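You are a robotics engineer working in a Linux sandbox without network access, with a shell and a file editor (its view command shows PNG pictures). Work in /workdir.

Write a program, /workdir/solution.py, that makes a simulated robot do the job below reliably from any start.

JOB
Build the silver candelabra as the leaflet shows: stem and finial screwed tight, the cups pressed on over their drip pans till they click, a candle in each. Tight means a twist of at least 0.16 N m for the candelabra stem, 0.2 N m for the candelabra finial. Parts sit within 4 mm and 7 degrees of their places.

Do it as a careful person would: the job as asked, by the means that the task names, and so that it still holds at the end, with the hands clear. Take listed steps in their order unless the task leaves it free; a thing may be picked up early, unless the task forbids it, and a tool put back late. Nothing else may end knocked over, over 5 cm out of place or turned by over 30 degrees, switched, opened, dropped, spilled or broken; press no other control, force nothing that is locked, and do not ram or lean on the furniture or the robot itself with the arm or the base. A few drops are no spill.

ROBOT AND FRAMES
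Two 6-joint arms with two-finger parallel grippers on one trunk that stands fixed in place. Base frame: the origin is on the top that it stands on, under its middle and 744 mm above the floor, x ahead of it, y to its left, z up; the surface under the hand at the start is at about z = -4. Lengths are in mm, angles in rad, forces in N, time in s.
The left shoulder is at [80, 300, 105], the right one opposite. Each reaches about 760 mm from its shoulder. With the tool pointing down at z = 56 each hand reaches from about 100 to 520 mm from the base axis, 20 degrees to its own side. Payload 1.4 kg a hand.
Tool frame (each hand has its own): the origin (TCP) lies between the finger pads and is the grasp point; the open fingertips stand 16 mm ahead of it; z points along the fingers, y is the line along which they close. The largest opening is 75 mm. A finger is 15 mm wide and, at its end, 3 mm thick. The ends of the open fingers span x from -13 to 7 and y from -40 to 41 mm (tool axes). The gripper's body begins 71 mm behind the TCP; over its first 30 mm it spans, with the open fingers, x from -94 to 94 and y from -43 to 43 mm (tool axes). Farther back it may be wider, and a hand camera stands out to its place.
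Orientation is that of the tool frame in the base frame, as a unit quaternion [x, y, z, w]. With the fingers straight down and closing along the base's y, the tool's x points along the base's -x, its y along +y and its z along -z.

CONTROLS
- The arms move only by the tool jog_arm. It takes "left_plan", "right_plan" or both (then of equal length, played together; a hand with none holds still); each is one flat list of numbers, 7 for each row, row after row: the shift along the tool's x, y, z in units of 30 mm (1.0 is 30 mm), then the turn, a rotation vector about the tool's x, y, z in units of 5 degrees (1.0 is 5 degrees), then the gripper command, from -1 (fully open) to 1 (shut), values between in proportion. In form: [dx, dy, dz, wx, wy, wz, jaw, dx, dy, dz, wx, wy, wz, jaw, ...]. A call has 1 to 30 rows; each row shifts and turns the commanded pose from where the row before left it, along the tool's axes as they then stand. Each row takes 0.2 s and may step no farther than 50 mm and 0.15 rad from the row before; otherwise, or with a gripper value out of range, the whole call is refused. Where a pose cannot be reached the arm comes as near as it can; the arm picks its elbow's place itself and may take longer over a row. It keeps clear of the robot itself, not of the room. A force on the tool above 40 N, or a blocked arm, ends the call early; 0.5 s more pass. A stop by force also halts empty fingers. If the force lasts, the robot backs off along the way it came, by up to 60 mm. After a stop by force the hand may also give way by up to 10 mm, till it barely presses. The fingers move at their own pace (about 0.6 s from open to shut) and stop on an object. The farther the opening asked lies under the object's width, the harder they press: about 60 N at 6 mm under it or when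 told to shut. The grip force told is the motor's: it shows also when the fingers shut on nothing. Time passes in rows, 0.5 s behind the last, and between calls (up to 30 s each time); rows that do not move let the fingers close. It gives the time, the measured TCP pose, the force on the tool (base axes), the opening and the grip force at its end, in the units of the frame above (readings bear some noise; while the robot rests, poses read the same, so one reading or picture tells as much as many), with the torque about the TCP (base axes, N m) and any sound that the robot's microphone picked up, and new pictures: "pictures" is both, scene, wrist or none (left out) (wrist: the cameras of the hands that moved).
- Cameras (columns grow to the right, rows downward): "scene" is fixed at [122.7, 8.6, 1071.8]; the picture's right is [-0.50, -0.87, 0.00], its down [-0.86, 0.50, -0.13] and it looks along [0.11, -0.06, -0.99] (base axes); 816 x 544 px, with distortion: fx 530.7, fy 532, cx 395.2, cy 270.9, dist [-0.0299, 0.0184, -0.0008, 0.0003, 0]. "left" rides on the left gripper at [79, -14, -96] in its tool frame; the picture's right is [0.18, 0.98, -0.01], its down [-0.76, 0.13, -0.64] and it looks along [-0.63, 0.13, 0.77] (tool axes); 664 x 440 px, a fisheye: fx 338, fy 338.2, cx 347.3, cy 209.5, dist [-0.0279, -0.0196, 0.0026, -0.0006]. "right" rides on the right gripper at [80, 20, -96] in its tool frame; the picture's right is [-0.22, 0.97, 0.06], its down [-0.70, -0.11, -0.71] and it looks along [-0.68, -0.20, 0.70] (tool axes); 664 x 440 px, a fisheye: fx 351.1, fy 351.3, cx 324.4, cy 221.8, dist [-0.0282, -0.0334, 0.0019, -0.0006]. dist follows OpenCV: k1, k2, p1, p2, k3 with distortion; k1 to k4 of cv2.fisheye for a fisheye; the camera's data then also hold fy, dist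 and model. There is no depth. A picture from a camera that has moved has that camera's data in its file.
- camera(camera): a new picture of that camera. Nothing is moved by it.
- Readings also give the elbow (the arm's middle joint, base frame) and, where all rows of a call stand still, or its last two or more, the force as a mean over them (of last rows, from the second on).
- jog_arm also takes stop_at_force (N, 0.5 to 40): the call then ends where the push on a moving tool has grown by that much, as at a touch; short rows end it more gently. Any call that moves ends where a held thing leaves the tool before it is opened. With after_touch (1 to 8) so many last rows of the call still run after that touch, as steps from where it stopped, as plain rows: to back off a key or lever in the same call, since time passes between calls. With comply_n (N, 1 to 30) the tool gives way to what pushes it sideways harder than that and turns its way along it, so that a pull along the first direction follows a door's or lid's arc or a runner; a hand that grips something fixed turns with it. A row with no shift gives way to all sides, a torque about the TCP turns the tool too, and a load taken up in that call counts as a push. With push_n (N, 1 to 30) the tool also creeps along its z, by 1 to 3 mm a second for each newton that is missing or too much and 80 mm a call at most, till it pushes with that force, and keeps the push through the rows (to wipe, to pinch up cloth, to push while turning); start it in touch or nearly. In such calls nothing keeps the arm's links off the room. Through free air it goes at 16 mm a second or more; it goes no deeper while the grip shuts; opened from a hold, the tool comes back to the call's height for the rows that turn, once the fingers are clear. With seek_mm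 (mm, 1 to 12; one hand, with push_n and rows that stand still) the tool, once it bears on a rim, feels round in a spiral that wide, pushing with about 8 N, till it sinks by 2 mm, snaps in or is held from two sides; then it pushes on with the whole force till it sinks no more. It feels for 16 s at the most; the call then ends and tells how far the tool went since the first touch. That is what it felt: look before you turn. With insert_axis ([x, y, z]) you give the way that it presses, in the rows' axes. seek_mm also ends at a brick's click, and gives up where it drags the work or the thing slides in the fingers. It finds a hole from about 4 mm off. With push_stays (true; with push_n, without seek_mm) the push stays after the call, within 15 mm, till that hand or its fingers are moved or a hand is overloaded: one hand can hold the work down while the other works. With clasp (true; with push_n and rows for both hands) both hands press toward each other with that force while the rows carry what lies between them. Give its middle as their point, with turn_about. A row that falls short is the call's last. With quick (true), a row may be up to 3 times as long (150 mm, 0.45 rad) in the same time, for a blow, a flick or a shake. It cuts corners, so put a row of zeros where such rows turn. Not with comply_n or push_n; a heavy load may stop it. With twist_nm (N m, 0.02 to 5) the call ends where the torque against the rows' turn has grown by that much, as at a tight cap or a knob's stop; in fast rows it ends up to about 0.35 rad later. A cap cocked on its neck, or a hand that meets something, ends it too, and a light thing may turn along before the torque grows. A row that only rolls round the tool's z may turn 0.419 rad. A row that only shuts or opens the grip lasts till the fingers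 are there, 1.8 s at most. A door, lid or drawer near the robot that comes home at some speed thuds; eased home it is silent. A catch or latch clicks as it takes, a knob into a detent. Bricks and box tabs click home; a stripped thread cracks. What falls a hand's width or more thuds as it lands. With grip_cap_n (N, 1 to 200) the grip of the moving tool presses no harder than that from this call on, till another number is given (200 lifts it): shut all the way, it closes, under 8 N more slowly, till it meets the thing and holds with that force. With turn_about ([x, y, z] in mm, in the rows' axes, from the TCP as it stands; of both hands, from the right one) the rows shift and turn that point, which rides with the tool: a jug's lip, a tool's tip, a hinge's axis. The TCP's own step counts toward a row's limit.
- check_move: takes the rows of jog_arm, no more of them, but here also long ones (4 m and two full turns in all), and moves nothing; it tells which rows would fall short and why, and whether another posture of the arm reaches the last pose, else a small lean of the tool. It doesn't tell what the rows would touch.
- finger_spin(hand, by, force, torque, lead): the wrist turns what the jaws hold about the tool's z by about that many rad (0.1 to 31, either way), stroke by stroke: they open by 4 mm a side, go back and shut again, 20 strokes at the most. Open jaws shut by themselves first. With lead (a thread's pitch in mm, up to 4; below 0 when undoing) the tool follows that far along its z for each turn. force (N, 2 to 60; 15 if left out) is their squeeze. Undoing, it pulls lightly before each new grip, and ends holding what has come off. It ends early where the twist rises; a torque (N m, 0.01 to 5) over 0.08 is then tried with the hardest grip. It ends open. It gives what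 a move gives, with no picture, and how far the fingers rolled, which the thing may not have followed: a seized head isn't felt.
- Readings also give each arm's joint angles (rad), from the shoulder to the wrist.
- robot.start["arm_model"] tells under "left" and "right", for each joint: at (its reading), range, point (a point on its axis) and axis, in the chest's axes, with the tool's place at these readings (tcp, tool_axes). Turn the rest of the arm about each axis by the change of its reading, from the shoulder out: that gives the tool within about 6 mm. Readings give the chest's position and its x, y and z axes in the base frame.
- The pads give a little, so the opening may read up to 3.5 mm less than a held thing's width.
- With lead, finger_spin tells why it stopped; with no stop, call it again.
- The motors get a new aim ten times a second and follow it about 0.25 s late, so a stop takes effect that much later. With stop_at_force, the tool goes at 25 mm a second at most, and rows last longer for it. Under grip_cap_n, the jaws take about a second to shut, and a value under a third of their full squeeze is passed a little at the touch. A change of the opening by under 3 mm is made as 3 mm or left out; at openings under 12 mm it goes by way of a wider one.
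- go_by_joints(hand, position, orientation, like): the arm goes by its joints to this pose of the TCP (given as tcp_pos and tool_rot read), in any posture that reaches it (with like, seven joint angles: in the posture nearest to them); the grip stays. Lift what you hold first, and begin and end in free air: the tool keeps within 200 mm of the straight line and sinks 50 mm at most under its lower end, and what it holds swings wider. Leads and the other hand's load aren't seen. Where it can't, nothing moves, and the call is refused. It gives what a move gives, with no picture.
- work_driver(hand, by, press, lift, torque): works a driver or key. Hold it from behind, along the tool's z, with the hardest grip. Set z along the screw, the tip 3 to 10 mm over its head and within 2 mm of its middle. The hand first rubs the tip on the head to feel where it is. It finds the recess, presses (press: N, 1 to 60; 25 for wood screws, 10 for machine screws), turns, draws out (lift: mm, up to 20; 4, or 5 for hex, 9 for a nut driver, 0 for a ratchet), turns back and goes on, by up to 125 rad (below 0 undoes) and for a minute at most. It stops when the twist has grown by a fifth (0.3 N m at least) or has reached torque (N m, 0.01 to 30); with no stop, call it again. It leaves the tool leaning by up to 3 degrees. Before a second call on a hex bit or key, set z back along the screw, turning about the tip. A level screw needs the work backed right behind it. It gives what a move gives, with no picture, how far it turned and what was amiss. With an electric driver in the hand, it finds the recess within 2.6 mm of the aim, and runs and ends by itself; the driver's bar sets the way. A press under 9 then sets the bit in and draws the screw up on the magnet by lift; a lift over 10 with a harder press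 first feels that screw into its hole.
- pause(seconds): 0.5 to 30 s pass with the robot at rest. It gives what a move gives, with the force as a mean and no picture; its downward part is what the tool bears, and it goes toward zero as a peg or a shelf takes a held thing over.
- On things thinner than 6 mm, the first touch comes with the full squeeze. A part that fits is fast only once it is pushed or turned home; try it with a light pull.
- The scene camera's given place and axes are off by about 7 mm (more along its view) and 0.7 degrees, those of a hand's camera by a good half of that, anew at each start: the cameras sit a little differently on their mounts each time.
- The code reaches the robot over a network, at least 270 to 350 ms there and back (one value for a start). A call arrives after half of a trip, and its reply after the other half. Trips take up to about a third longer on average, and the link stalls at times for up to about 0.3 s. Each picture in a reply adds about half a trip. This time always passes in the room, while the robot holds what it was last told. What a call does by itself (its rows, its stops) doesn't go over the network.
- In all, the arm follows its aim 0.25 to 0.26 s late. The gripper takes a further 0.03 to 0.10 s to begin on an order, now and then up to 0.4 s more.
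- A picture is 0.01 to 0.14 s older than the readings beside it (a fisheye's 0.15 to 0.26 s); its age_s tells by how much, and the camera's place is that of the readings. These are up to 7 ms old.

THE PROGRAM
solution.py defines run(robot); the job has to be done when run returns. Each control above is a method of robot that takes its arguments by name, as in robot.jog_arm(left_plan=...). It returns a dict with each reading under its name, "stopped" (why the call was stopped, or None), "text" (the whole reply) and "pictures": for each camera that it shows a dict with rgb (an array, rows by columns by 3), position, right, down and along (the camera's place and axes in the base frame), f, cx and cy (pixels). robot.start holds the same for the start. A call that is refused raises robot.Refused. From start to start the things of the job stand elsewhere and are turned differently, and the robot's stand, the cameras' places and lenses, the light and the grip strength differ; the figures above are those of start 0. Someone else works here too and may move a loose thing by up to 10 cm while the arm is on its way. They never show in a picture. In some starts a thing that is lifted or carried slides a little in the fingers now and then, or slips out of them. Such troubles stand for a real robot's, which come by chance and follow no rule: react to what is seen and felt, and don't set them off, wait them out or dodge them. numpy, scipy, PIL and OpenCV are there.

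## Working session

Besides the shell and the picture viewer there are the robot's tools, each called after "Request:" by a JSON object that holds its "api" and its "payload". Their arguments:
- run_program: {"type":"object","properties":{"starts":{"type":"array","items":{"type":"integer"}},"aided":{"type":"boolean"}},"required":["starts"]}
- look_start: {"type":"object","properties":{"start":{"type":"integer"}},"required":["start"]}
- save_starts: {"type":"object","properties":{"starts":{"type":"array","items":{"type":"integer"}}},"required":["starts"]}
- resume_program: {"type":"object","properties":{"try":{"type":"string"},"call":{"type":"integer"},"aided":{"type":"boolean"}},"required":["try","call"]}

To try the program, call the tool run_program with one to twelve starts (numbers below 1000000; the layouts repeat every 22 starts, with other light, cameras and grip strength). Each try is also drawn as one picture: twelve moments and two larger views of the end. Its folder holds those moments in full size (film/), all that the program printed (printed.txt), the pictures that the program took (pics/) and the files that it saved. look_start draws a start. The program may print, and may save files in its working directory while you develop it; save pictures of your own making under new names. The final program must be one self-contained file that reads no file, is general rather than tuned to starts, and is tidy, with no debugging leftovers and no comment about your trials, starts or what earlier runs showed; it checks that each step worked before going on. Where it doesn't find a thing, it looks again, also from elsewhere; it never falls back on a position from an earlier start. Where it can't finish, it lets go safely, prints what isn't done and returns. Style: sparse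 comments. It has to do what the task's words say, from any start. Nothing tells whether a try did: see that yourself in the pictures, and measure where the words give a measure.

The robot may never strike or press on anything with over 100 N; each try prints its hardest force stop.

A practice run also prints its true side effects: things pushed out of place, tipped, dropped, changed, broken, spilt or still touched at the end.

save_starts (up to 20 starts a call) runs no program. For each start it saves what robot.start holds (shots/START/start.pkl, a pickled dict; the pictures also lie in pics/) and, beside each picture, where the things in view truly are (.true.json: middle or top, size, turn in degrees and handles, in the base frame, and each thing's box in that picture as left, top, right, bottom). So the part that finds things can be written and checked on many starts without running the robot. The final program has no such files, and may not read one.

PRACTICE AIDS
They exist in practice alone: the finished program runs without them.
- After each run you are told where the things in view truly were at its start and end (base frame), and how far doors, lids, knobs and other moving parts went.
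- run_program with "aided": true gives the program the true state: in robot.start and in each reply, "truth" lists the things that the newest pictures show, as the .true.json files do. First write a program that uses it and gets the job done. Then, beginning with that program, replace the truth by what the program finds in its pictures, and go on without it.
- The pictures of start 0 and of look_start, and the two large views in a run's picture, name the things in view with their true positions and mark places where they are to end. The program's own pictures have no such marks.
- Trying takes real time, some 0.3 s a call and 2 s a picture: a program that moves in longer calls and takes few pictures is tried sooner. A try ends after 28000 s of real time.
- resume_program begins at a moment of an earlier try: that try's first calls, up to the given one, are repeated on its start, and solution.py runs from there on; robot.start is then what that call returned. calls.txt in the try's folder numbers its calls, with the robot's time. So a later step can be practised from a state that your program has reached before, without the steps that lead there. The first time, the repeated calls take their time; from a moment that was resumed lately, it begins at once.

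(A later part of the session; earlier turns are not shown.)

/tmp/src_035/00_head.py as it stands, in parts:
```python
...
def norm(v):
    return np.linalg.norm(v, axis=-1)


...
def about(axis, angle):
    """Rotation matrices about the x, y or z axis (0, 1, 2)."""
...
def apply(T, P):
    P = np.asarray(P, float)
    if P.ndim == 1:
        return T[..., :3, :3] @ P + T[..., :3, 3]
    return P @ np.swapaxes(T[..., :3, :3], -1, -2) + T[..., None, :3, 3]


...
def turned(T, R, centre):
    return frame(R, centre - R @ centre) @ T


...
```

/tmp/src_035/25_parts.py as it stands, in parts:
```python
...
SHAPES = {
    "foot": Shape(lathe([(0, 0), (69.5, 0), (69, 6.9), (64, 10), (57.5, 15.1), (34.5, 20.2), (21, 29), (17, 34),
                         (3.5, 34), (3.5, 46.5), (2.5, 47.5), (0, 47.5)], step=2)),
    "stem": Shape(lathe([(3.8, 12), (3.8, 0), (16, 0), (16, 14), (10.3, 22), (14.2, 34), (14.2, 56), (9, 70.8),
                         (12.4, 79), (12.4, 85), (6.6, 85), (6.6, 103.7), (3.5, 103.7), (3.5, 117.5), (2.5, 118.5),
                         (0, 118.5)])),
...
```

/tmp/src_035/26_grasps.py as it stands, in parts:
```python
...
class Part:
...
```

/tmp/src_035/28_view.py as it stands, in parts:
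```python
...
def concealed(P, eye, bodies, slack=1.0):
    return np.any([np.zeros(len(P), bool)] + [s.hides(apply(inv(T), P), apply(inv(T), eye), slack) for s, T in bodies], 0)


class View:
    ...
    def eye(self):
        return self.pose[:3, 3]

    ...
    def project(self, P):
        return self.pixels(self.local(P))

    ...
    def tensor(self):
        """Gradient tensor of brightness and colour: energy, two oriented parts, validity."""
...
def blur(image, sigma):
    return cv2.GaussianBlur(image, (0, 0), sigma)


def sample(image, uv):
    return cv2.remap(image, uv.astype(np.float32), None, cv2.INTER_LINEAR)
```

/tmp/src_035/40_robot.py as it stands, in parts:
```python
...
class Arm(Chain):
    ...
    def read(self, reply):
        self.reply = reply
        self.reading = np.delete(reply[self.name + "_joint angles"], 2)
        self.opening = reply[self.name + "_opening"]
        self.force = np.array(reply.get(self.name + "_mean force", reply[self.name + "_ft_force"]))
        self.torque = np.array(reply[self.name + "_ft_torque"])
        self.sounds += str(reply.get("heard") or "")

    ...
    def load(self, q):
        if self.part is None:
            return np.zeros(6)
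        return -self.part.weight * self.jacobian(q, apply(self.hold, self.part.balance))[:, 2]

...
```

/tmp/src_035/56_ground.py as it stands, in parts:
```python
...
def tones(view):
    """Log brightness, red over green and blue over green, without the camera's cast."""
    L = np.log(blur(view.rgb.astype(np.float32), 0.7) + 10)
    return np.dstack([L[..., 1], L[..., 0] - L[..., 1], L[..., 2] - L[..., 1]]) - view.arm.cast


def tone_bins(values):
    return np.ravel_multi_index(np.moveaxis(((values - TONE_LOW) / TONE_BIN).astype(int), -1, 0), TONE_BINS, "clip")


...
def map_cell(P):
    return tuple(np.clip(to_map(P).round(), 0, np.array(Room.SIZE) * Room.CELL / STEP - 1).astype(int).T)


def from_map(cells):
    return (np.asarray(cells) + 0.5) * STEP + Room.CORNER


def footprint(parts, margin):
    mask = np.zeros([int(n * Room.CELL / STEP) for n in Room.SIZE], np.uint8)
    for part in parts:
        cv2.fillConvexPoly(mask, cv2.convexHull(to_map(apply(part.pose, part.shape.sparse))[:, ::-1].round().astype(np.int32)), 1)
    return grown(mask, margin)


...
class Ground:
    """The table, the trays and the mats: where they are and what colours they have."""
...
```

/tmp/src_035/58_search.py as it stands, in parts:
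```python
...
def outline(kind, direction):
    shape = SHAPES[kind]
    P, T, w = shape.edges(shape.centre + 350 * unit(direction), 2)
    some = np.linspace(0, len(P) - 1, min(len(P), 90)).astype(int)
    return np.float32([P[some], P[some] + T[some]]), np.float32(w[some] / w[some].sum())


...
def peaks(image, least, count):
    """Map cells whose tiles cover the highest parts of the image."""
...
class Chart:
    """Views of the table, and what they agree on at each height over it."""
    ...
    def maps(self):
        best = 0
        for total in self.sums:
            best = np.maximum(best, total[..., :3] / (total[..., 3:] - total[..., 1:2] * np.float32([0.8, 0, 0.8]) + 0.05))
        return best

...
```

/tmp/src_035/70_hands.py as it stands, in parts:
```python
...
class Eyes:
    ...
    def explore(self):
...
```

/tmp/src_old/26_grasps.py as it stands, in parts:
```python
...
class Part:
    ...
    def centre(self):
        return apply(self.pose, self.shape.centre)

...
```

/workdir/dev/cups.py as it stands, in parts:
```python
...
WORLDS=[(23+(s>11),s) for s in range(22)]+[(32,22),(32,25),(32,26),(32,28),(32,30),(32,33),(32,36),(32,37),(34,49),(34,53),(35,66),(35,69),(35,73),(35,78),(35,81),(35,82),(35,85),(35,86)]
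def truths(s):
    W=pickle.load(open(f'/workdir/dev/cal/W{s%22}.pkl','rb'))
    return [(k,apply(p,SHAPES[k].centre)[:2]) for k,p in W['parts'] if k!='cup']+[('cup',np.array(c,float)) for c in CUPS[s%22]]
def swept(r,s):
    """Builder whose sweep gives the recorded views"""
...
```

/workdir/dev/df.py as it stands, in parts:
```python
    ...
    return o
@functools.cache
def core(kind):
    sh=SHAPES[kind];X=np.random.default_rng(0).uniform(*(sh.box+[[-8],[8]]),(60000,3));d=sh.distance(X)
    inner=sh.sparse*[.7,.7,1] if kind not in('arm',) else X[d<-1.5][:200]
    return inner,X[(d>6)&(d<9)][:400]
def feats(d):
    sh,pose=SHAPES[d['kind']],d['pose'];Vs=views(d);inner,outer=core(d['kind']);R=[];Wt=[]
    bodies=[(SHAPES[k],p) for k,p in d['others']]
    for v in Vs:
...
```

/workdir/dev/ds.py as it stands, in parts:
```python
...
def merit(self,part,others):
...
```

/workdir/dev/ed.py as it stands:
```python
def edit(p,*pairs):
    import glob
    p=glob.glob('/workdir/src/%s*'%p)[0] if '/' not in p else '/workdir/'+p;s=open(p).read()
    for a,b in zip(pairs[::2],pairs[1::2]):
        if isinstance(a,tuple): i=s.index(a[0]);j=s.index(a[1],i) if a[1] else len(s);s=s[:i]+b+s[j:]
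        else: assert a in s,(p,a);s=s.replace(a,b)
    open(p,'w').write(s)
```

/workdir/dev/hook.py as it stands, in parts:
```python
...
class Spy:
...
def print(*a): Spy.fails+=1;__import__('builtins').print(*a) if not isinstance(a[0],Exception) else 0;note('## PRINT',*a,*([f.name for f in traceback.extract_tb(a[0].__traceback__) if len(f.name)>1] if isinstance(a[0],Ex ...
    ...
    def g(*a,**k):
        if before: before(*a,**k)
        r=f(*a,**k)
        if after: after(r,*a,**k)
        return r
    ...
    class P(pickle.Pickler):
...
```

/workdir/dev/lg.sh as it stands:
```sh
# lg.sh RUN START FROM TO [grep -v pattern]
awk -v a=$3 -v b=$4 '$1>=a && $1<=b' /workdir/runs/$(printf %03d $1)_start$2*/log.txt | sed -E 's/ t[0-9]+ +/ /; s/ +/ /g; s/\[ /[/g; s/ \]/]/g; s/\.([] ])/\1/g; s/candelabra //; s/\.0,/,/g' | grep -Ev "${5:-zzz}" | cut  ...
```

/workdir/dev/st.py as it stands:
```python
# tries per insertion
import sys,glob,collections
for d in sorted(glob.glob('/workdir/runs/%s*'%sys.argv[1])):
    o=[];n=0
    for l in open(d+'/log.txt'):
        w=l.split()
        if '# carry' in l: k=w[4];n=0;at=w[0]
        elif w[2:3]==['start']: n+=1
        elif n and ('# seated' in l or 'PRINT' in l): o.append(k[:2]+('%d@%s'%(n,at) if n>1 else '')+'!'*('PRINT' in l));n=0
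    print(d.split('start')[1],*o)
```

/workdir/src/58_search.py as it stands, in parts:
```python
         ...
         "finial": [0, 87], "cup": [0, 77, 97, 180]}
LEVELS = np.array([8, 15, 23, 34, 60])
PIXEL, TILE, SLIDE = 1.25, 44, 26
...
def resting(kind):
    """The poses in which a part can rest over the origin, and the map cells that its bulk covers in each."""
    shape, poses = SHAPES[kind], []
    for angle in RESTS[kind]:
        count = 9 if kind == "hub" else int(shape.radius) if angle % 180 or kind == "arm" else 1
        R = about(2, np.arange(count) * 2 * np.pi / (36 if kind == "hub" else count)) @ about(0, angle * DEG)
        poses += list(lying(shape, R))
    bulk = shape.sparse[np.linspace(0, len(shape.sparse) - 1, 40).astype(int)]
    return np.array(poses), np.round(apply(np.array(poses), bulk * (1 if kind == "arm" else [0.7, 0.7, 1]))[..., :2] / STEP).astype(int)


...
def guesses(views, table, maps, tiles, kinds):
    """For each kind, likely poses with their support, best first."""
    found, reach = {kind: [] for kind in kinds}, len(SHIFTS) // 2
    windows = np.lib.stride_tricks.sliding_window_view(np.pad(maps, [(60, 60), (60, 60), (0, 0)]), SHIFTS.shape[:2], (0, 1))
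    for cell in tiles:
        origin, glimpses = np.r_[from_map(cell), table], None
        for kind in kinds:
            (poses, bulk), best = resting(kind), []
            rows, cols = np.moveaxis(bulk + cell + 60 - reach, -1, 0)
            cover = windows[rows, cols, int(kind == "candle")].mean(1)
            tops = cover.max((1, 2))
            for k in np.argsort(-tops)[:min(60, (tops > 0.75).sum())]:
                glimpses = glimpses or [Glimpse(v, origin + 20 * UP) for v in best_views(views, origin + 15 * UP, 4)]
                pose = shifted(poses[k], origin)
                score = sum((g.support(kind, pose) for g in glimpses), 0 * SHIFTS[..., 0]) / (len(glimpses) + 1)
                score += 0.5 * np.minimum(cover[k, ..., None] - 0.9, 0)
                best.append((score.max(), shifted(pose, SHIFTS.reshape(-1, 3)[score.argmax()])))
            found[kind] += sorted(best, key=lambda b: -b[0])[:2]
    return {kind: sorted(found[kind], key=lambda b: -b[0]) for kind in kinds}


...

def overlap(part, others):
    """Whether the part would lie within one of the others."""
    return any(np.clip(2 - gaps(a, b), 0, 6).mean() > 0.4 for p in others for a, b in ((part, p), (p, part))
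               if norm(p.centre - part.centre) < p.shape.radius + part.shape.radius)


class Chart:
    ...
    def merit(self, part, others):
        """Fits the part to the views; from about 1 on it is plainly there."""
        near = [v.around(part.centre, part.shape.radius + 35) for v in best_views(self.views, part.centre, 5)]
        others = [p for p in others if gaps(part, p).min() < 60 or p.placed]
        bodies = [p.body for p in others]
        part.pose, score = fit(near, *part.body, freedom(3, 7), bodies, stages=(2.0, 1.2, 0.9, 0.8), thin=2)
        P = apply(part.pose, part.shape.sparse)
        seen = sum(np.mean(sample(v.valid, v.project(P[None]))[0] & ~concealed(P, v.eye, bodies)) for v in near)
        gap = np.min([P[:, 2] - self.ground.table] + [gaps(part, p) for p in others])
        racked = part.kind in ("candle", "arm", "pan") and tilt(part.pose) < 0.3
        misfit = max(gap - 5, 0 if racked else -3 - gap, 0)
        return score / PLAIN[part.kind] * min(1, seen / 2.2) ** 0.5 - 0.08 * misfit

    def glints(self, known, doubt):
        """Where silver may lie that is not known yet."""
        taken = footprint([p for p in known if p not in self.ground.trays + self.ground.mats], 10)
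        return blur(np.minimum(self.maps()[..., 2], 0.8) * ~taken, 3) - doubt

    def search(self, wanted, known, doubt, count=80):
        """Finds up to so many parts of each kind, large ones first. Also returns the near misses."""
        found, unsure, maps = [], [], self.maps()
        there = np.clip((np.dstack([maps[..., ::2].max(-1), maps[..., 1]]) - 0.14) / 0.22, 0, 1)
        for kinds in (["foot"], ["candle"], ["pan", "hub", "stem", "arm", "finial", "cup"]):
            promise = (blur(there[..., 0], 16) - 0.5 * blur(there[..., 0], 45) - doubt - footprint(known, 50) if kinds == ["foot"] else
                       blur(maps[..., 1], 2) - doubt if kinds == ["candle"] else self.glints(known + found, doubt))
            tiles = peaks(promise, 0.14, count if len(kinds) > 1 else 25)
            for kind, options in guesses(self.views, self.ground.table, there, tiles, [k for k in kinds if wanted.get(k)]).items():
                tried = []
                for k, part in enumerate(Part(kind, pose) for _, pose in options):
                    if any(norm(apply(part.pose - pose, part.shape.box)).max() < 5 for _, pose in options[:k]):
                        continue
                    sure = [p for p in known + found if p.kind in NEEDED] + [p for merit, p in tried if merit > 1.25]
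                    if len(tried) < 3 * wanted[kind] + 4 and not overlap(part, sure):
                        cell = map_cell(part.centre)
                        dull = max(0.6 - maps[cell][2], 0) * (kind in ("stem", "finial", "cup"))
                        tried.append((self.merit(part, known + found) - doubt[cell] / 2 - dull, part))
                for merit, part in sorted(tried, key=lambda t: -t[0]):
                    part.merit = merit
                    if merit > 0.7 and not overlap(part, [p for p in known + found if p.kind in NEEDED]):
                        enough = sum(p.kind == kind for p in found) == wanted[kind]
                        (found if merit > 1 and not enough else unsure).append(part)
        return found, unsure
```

```bash
cd /workdir && export OMP_NUM_THREADS=1 && python3 - <<'E'
exec(open('/workdir/dev/ed.py').read())
edit('58','''def overlap(part, others):''','''def lustre(view, P):
    """Polished silver shows more edges than what is around it, and is bright somewhere. Under 0 it is doubtful."""
    uv, energy, light = view.project(P[None]), view.tensor()[..., 0], tones(view)[..., 0]
    busy, around = energy / (energy + norm(P[0] - view.eye) / 135), view.valid > 0
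    shine = np.percentile(sample(light, uv), 97) - np.median(light[around])
    return 2.4 * (sample(busy, uv).mean() - busy[around].mean() - 0.32) + 2.5 * min(shine + 0.12, 0)


def overlap(part, others):''',
'''        seen = sum(np.mean(sample(v.valid, v.project(P[None]))[0] & ~concealed(P, v.eye, bodies)) for v in near)
''','''        inner = apply(part.pose, core(part.kind))
        shown = [(v, inner[(sample(v.valid, v.project(inner[None]))[0] > 0) & ~concealed(P, v.eye, bodies)]) for v in near]
        counts = [len(points) for _, points in shown]
        if sum(counts) == 0:
            return 0.0
        silver = sum(len(points) * lustre(v, points) for v, points in shown if len(points)) / sum(counts)
        bonus = 0 if part.kind in ("foot", "pan", "candle") else min(silver, 0.22)
''',
"min(1, seen / 2.2) ** 0.5 - 0.08 * misfit","min(1, sum(counts) / len(P) / 2.4) ** 0.5 + bonus - 0.08 * misfit",
'''                        cell = map_cell(part.centre)
                        dull = max(0.6 - maps[cell][2], 0) * (kind in ("stem", "finial", "cup"))
                        tried.append((self.merit(part, known + found) - doubt[cell] / 2 - dull, part))
''','''                        tried.append((self.merit(part, known + found) - doubt[map_cell(part.centre)] / 2, part))
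''',
'''@functools.cache
def resting(kind):''','''def core(kind):
    """Points well within a part's outline."""
    return SHAPES[kind].sparse * (1 if kind == "arm" else np.array([0.7, 0.7, 1]))


@functools.cache
def resting(kind):''',
'''    bulk = shape.sparse[np.linspace''','''    bulk = core(kind)[np.linspace''',
'''bulk * (1 if kind == "arm" else [0.7, 0.7, 1]))''','bulk)')
E
cat > /tmp/c.py <<'E'
exec(open('/workdir/dev/lib.py').read());exec(open('/workdir/dev/cups.py').read())
_t=Ground.things
def search(self,*a):
    M=self.maps()
    def th(s,v,b):
        T=_t(s,v,b);E=copy.copy(v).tensor()[...,0];T[...,0]=blur(E/(E+3),1)*T[...,3];T[...,2]=s.surprise[v.arm][tone_bins(tones(v))]*T[...,3];return T
    Ground.things=th;C=Chart(self.ground,self.views);Ground.things=_t;g=self.ground
    W=pickle.load(open(f'/workdir/dev/cal/W{s%22}.pkl','rb'))
    np.savez_compressed(f'/workdir/dev/ds/m{s}.npz',M=np.float16(np.dstack([M,C.maps()[...,::2]])),doubt=np.float16(H.doubt),taken=footprint([p for p in g.fixtures if p not in g.trays+g.mats],10),wood=g.wood,w=np.float16(self.sums[1,...,3]))
    return [],[]
Chart.search=search
for r,s in WORLDS[int(sys.argv[1])::2]:
    H,Vs=swept(r,s);H.explore()
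E
time (python3 /tmp/c.py 0 &  python3 /tmp/c.py 1; wait)
```

```text
real	5m1.718s
user	9m46.331s
sys	0m5.812s
```

```bash
cd /workdir && export OMP_NUM_THREADS=1 && cat > /tmp/b.py <<'E'
exec(open('/workdir/dev/lib.py').read());exec(open('/workdir/dev/cups.py').read())
Z={s:{k:np.float32(v) for k,v in np.load(f'/workdir/dev/ds/m{s}.npz').items()} for r,s in WORLDS};TR={s:truths(s) for s in Z}
V={'cur':lambda S,G,E,O:blur(np.minimum(G,.8),3),'G':lambda S,G,E,O:blur(G,3),'S':lambda S,G,E,O:blur(S,3)*1.2,'E':lambda S,G,E,O:blur(E,3)*1.2,
'SG':lambda S,G,E,O:blur(S+G,3)/1.8,'minSG':lambda S,G,E,O:blur(np.minimum(1.3*S,G),3),
'Gcs':lambda S,G,E,O:blur(G,3)-.7*blur(G,15),'Ecs':lambda S,G,E,O:1.7*(blur(E,3)-.7*blur(E,15)),'SGcs':lambda S,G,E,O:(blur(S+G,3)-.7*blur(S+G,15))/1.5,'EGcs':lambda S,G,E,O:(blur(2*E+G,3)-.7*blur(2*E+G,15))/2,'EGcs2':lambda S,G,E,O:(blur(2*E+G,2)-.7*blur(2*E+G,15))/2,'SGcs2':lambda S,G,E,O:(blur(S+G,2)-.7*blur(S+G,15))/1.5,'SGcs1':lambda S,G,E,O:(blur(S+G,2)-blur(S+G,15))/1.2}
for n,f in V.items():
    R=[]
    for s,z in Z.items():
        M=z['M']*(z['taken']==0)[...,None];p=f(M[...,0],M[...,2],M[...,3],M[...,4])-z['doubt'];T=np.array([from_map(c) for c in peaks(p,0.02,200)])
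        for k,c in TR[s]:
            if k not in('foot','candle'):
                ok=np.nonzero(np.abs(T-c).max(1)<(24 if s<22 else 32))[0];R.append((ok[0] if len(ok) else 999,s,k))
    r=np.array([x[0] for x in R]);c=np.array([x[2]=='cup' for x in R]);print(n,np.percentile(r,[50,90,97]),(r>60).sum(),(r>80).sum(),(r>120).sum(),'cups',np.sort(r[c])[-5:],*['%d%s%d'%(s,k[0],a) for a,s,k in sorted(R)[-9:]])
E
python3 /tmp/b.py
```

```text
cur [12.   37.   69.03] 25 12 5 cups [39 40 44 47 48] 28a91 86a105 19a111 49a119 13a125 9a127 9a129 13a147 20a999
G [13.   39.1  71.03] 24 13 5 cups [41 42 42 52 52] 25a92 19a118 86a118 13a120 49a122 9a132 9a134 13a145 20a999
S [ 15.    55.   104.06] 49 35 11 cups [26 31 32 46 54] 9a135 0p138 20a145 2a148 8a151 2a152 1a163 13a164 1a165
E [32.   63.   77.03] 71 15 1 cups [46 46 48 54 69] 1a90 20a97 73a97 8a100 6a102 19a104 9a108 1a119 20a155
SG [12.  37.1 67. ] 23 10 1 cups [28 28 29 31 33] 8a87 13a94 25a94 19a95 49a97 86a102 9a119 13a119 20a176
minSG [12.5  35.   65.09] 23 10 5 cups [32 33 35 42 42] 28a85 19a99 86a104 49a112 9a128 9a130 13a130 13a133 20a999
Gcs [16.5  44.   65.09] 26 13 4 cups [32 33 39 40 42] 86a103 9a104 8a108 25a116 13a119 13a123 9a141 1a169 20a999
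Ecs [31.   65.   96.03] 80 29 7 cups [ 67  73  79  90 110] 6a118 8a119 1a122 16a125 13a137 2a138 13a147 1a999 20a999
SGcs [15.   41.   64.03] 21 8 3 cups [28 30 30 32 35] 9a79 86a91 8a98 13a100 25a100 20a116 13a125 20a135 1a140
EGcs [25.   49.   71.09] 27 14 2 cups [40 43 45 46 51] 2a87 86a89 13a97 8a99 25a102 16a112 20a114 1a123 20a127
EGcs2 [30.   54.   73.03] 31 14 3 cups [52 57 58 59 60] 19a90 8a91 9a93 2a102 13a110 25a112 20a135 1a143 20a145
SGcs2 [19.   45.   64.03] 21 9 2 cups [35 36 37 41 48] 13a82 2a83 86a83 8a91 13a99 20a99 25a104 20a137 1a147
SGcs1 [23.   50.   63.03] 21 12 3 cups [44 48 51 56 60] 86a87 13a93 9a94 25a99 2a101 8a109 20a144 20a152 1a999
```

```bash
cd /workdir && export OMP_NUM_THREADS=1 && rm dev/ds/[0-9]*.pkl && python3 - <<'E'
exec(open('/workdir/dev/ed.py').read())
edit('58','blur(np.minimum(self.maps()[..., 2], 0.8) * ~taken, 3) - doubt','blur(self.maps()[..., ::2].sum(-1) / 1.8 * ~taken, 3) - doubt',
'count=80','count=100',
'''                    if len(tried) < 3 * wanted[kind] + 4 and not overlap(part, sure):
                        tried.append((self.merit(part, known + found) - doubt[map_cell(part.centre)] / 2, part))
''','''                    if len(tried) < 5 * wanted[kind] + 6 and not overlap(part, sure):
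                        merit = self.merit(part, known + found)
                        if kind == "arm" and 0.6 < merit < 1.3:
                            twin = Part(kind, part.pose @ END_FOR_END)
                            merit, part = max((merit, part), (self.merit(twin, known + found), twin), key=first)
                        tried.append((merit - doubt[map_cell(part.centre)] / 2, part))
''','''LEVELS = ''','''END_FOR_END = turned(np.eye(4), about(1, np.pi), np.array([35, 0, 7]))
LEVELS = ''',
'''score += 0.5 * np.minimum(cover[k, ..., None] - 0.9, 0)''','''score += 0.5 * np.minimum(cover[k, ..., None] - 0.9, 0) - rank / 4000''',
'    for cell in tiles:\n        origin','    for rank, cell in enumerate(tiles):\n        origin')
E
cat > dev/ev.py <<'E'
# offline explore on all recorded sweeps: ev.py 0|1
exec(open('/workdir/dev/lib.py').read());exec(open('/workdir/dev/cups.py').read())
_s=Chart.search
def search(*a): R[:]=_s(*a);return R
Chart.search=search;R=[]
for r,s in WORLDS[int(sys.argv[1])::2]:
    t=time.time();H,Vs=swept(r,s);H.explore();T=truths(s);real=lambda p:any(k==p.kind and norm(p.centre[:2]-c)<26 for k,c in T)
    f=lambda p:'%s%s%.2f'%(p.kind[:3],p.centre[:2].round().astype(int),p.merit)
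    print(s,'%.0fs'%(time.time()-t),'low',*[f(p) for p in R[0] if real(p) and p.merit<1.15],'FALSE'*any(not real(p) for p in R[0]),*[f(p) for p in R[0] if not real(p)],'| miss',*['%s%s'%(k,c.round()) for k,c in T if not any(k==p.kind and norm(p.centre[:2]-c)<26 for p in R[0])],'| near',*[f(p) for p in R[1] if p.merit>.95 and not real(p)],flush=True)
    pickle.dump([(p.kind,p.pose,p.merit) for p in R[0]],open(f'/workdir/dev/cal/P{s}.pkl','wb'))
E
(python3 dev/ev.py 0 > /tmp/o1 2>&1 &  python3 dev/ev.py 1 > /tmp/o2 2>&1; wait); cat /tmp/o1 /tmp/o2 | sort -n | cut -c1-150
```

```text
Still running in the background as job /tmp/bash_jobs.1000/ae25ad3c6ce2 (pid 13251).
```

```bash
cd /workdir && export OMP_NUM_THREADS=1 && python3 dev/st.py 035 | cut -c1-220; sh dev/lg.sh 35 82 785 905 'anchor|align|match|peek|inspect|look_into|slid|landed' | cut -c1-120 | head -70
```

```text
66 st hu fi ar ar ar ar pa2@823 pa pa pa cu cu cu cu ca ca ca ca
69 st hu fi ar ar ar ar pa pa pa pa cu cu cu cu ca ca ca ca
73 st hu fi ar2@564 ar ar ar pa pa pa pa cu cu cu
78 st hu fi ar ar ar2@766 ar2@845 pa pa pa pa cu cu
81 st hu fi ar
82 st hu fi ar ar ar ar2@785! ar2@856! ar pa pa pa2@1035 pa cu cu cu cu ca ca ca ca
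85 st hu fi ar ar ar ar2@739 pa pa pa pa cu cu cu cu ca ca ca ca
86 st hu fi ar ar
785 T arm [340, -334, 141.0] yaw -128.0 tilt 2 d [-8.8 3.3 -1.8]
785 check_seat rl arm 0.32 [0.4 0.4 1.9] [2.7 -0.2 -0.3]
785 # seated arm [-0.8 -0 0] 2.2 False
785 # carry arm [140 77 2] r 1121 2.1 3.9 seat [371 -277 133] lean 59
790 take_hold r arm 0.34 [-0.3 7.7 0.2] [0.8 -0.1 3]
796 hold r arm 0.38 [-2.1 -0.6 1.2] [-1.3 -0.3 1.1]
796 picked 9.0
796 T arm [116, 95, 41.0] yaw -139.0 tilt 81 d [-10.9 9.3 -2.5]
796 insert
802 hold rl arm 0.31 [0.8 -0.7 -1] [-1.3 -3.4 2.6]
802 T arm [319, -245, 185.0] yaw 136.0 tilt 1 d [-10.3 3.5 0.2]
806 hold rl arm 0.31 [-0.8 -0 0.8] [-0.6 -1 0.1]
806 T arm [328, -248, 161.0] yaw 140.0 tilt 8 d [-10.1 3.1 0.3]
806 start [-1.5 2.3 23] tilt [4.7 6 -0.3] F [-0.1 1.2 -0.3]
810 upright [1.6 -4.5 18.1] tilt [-0.7 0.7 0.7] F [0.1 0.7 3.3]
815 hold rl arm 0.30 [0.1 0.3 1.1] [-2.7 -5.9 0.5]
815 T arm [328, -249, 166.0] yaw 136.0 tilt 9 d [-9.7 3.9 -0.7]
820 start [0.1 2.4 22] tilt [6.1 1.3 -1.8] F [-0.1 -0.1 -0.7]
826 upright [0.7 -6.5 16.2] tilt [-0.9 0.6 1.2] F [1.8 2.8 3.6]
827 sink 0 [-0.7 -8.4 13.9] tilt [-1 1.1 0.7] F [0.2 0.5 5.1]
829 hold rl arm 0.28 [0.9 1.2 1.5] [-3.1 -11 0]
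829 T arm [332, -242, 156.0] yaw 134.0 tilt 8 d [-9.8 3.8 -0.7]
829 seen [-0.4 0.4 19.1] tilt [5.5 5.5 -10.4] F [-0.5 0.1 5.5]
830 ## PRINT the arm sits badly in the fingers build install carry insert check_hold
830 # recover
836 hold r arm 0.33 [-0.3 -1.2 -0] [-1.4 1.4 -0.4]
842 put_down r arm 0.31 [0.1 0.6 -2.3] [0.5 1.1 2]
856 refit lrr host7 0.21 [0.8 -0.6 0.7] [0 0 0.2]
856 # carry arm [219 -219 2] r 1121 2.8 3.9 seat [371 -279 133] lean 59
859 take_hold r arm 0.33 [0 1.5 -1.1] [-1.3 0.9 0.1]
865 hold r arm 0.40 [-2.6 -1.3 2.8] [-0.1 -0.6 3.3]
865 picked 9.3
865 T arm [208, -200, 40.0] yaw 165.0 tilt 81 d [-10.3 6.5 -1.5]
865 insert
871 hold rl arm 0.32 [1.7 0.2 -2] [-0.7 -2 1.1]
871 T arm [318, -247, 185.0] yaw 141.0 tilt 2 d [-9.6 3.6 -2]
875 hold rl arm 0.30 [-0.5 -0.2 0.4] [-0.7 -0.9 0.5]
875 T arm [327, -252, 164.0] yaw 143.0 tilt 6 d [-9.9 3.6 -1.4]
878 start [-0.2 3 22.1] tilt [6.2 0.6 -0.7] F [-0.8 1.2 -1.2]
882 upright [1.2 -6.1 17.1] tilt [-0.8 0.9 0.9] F [0.7 1 3.6]
887 hold rl arm 0.27 [-0.9 0.2 3] [-2.8 -10.8 0.3]
887 T arm [327, -253, 166.0] yaw 137.0 tilt 15 d [-10.4 4.3 -0.1]
892 start [0.5 2.1 25.4] tilt [6.2 -0 -0.6] F [-1.2 1.9 1.6]
896 upright [2.5 -4.7 16] tilt [-0.6 -0.1 0.3] F [0.5 0.3 4.2]
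897 sink 0 [3.2 -5.5 12.2] tilt [-0.4 -0.1 0.2] F [-0.1 1 6]
898 sink 0 [3.1 -7.6 10.7] tilt [-1.1 0.3 0.3] F [-1.9 1.2 7.1]
900 hold rl arm 0.32 [1.4 -0 1.1] [-3.4 -12.2 -3.5]
900 T arm [326, -243, 156.0] yaw 137.0 tilt 11 d [-10.6 3.3 -1.9]
900 seen [2.7 0.6 21.6] tilt [5.7 8.1 -10.4] F [-0.8 1 6.9]
901 ## PRINT the arm sits badly in the fingers build install carry insert check_hold
901 # recover
```

```bash
cat /tmp/bash_jobs.1000/ae25ad3c6ce2/stdout | cut -c1-220 | head -80; cat /tmp/bash_jobs.1000/ae25ad3c6ce2/rc; cd /workdir; wc -l src/*.py
```

```text
   112 src/00_head.py
    71 src/10_arm.py
   156 src/20_shapes.py
    39 src/25_parts.py
   100 src/26_grasps.py
   113 src/28_view.py
   108 src/30_fit.py
   172 src/40_robot.py
   223 src/50_room.py
   109 src/55_calibration.py
   203 src/56_ground.py
   199 src/58_search.py
   305 src/70_hands.py
   421 src/80_joining.py
   409 src/90_planning.py
  2740 totalcat: /tmp/bash_jobs.1000/ae25ad3c6ce2/rc: No such file or directory
```

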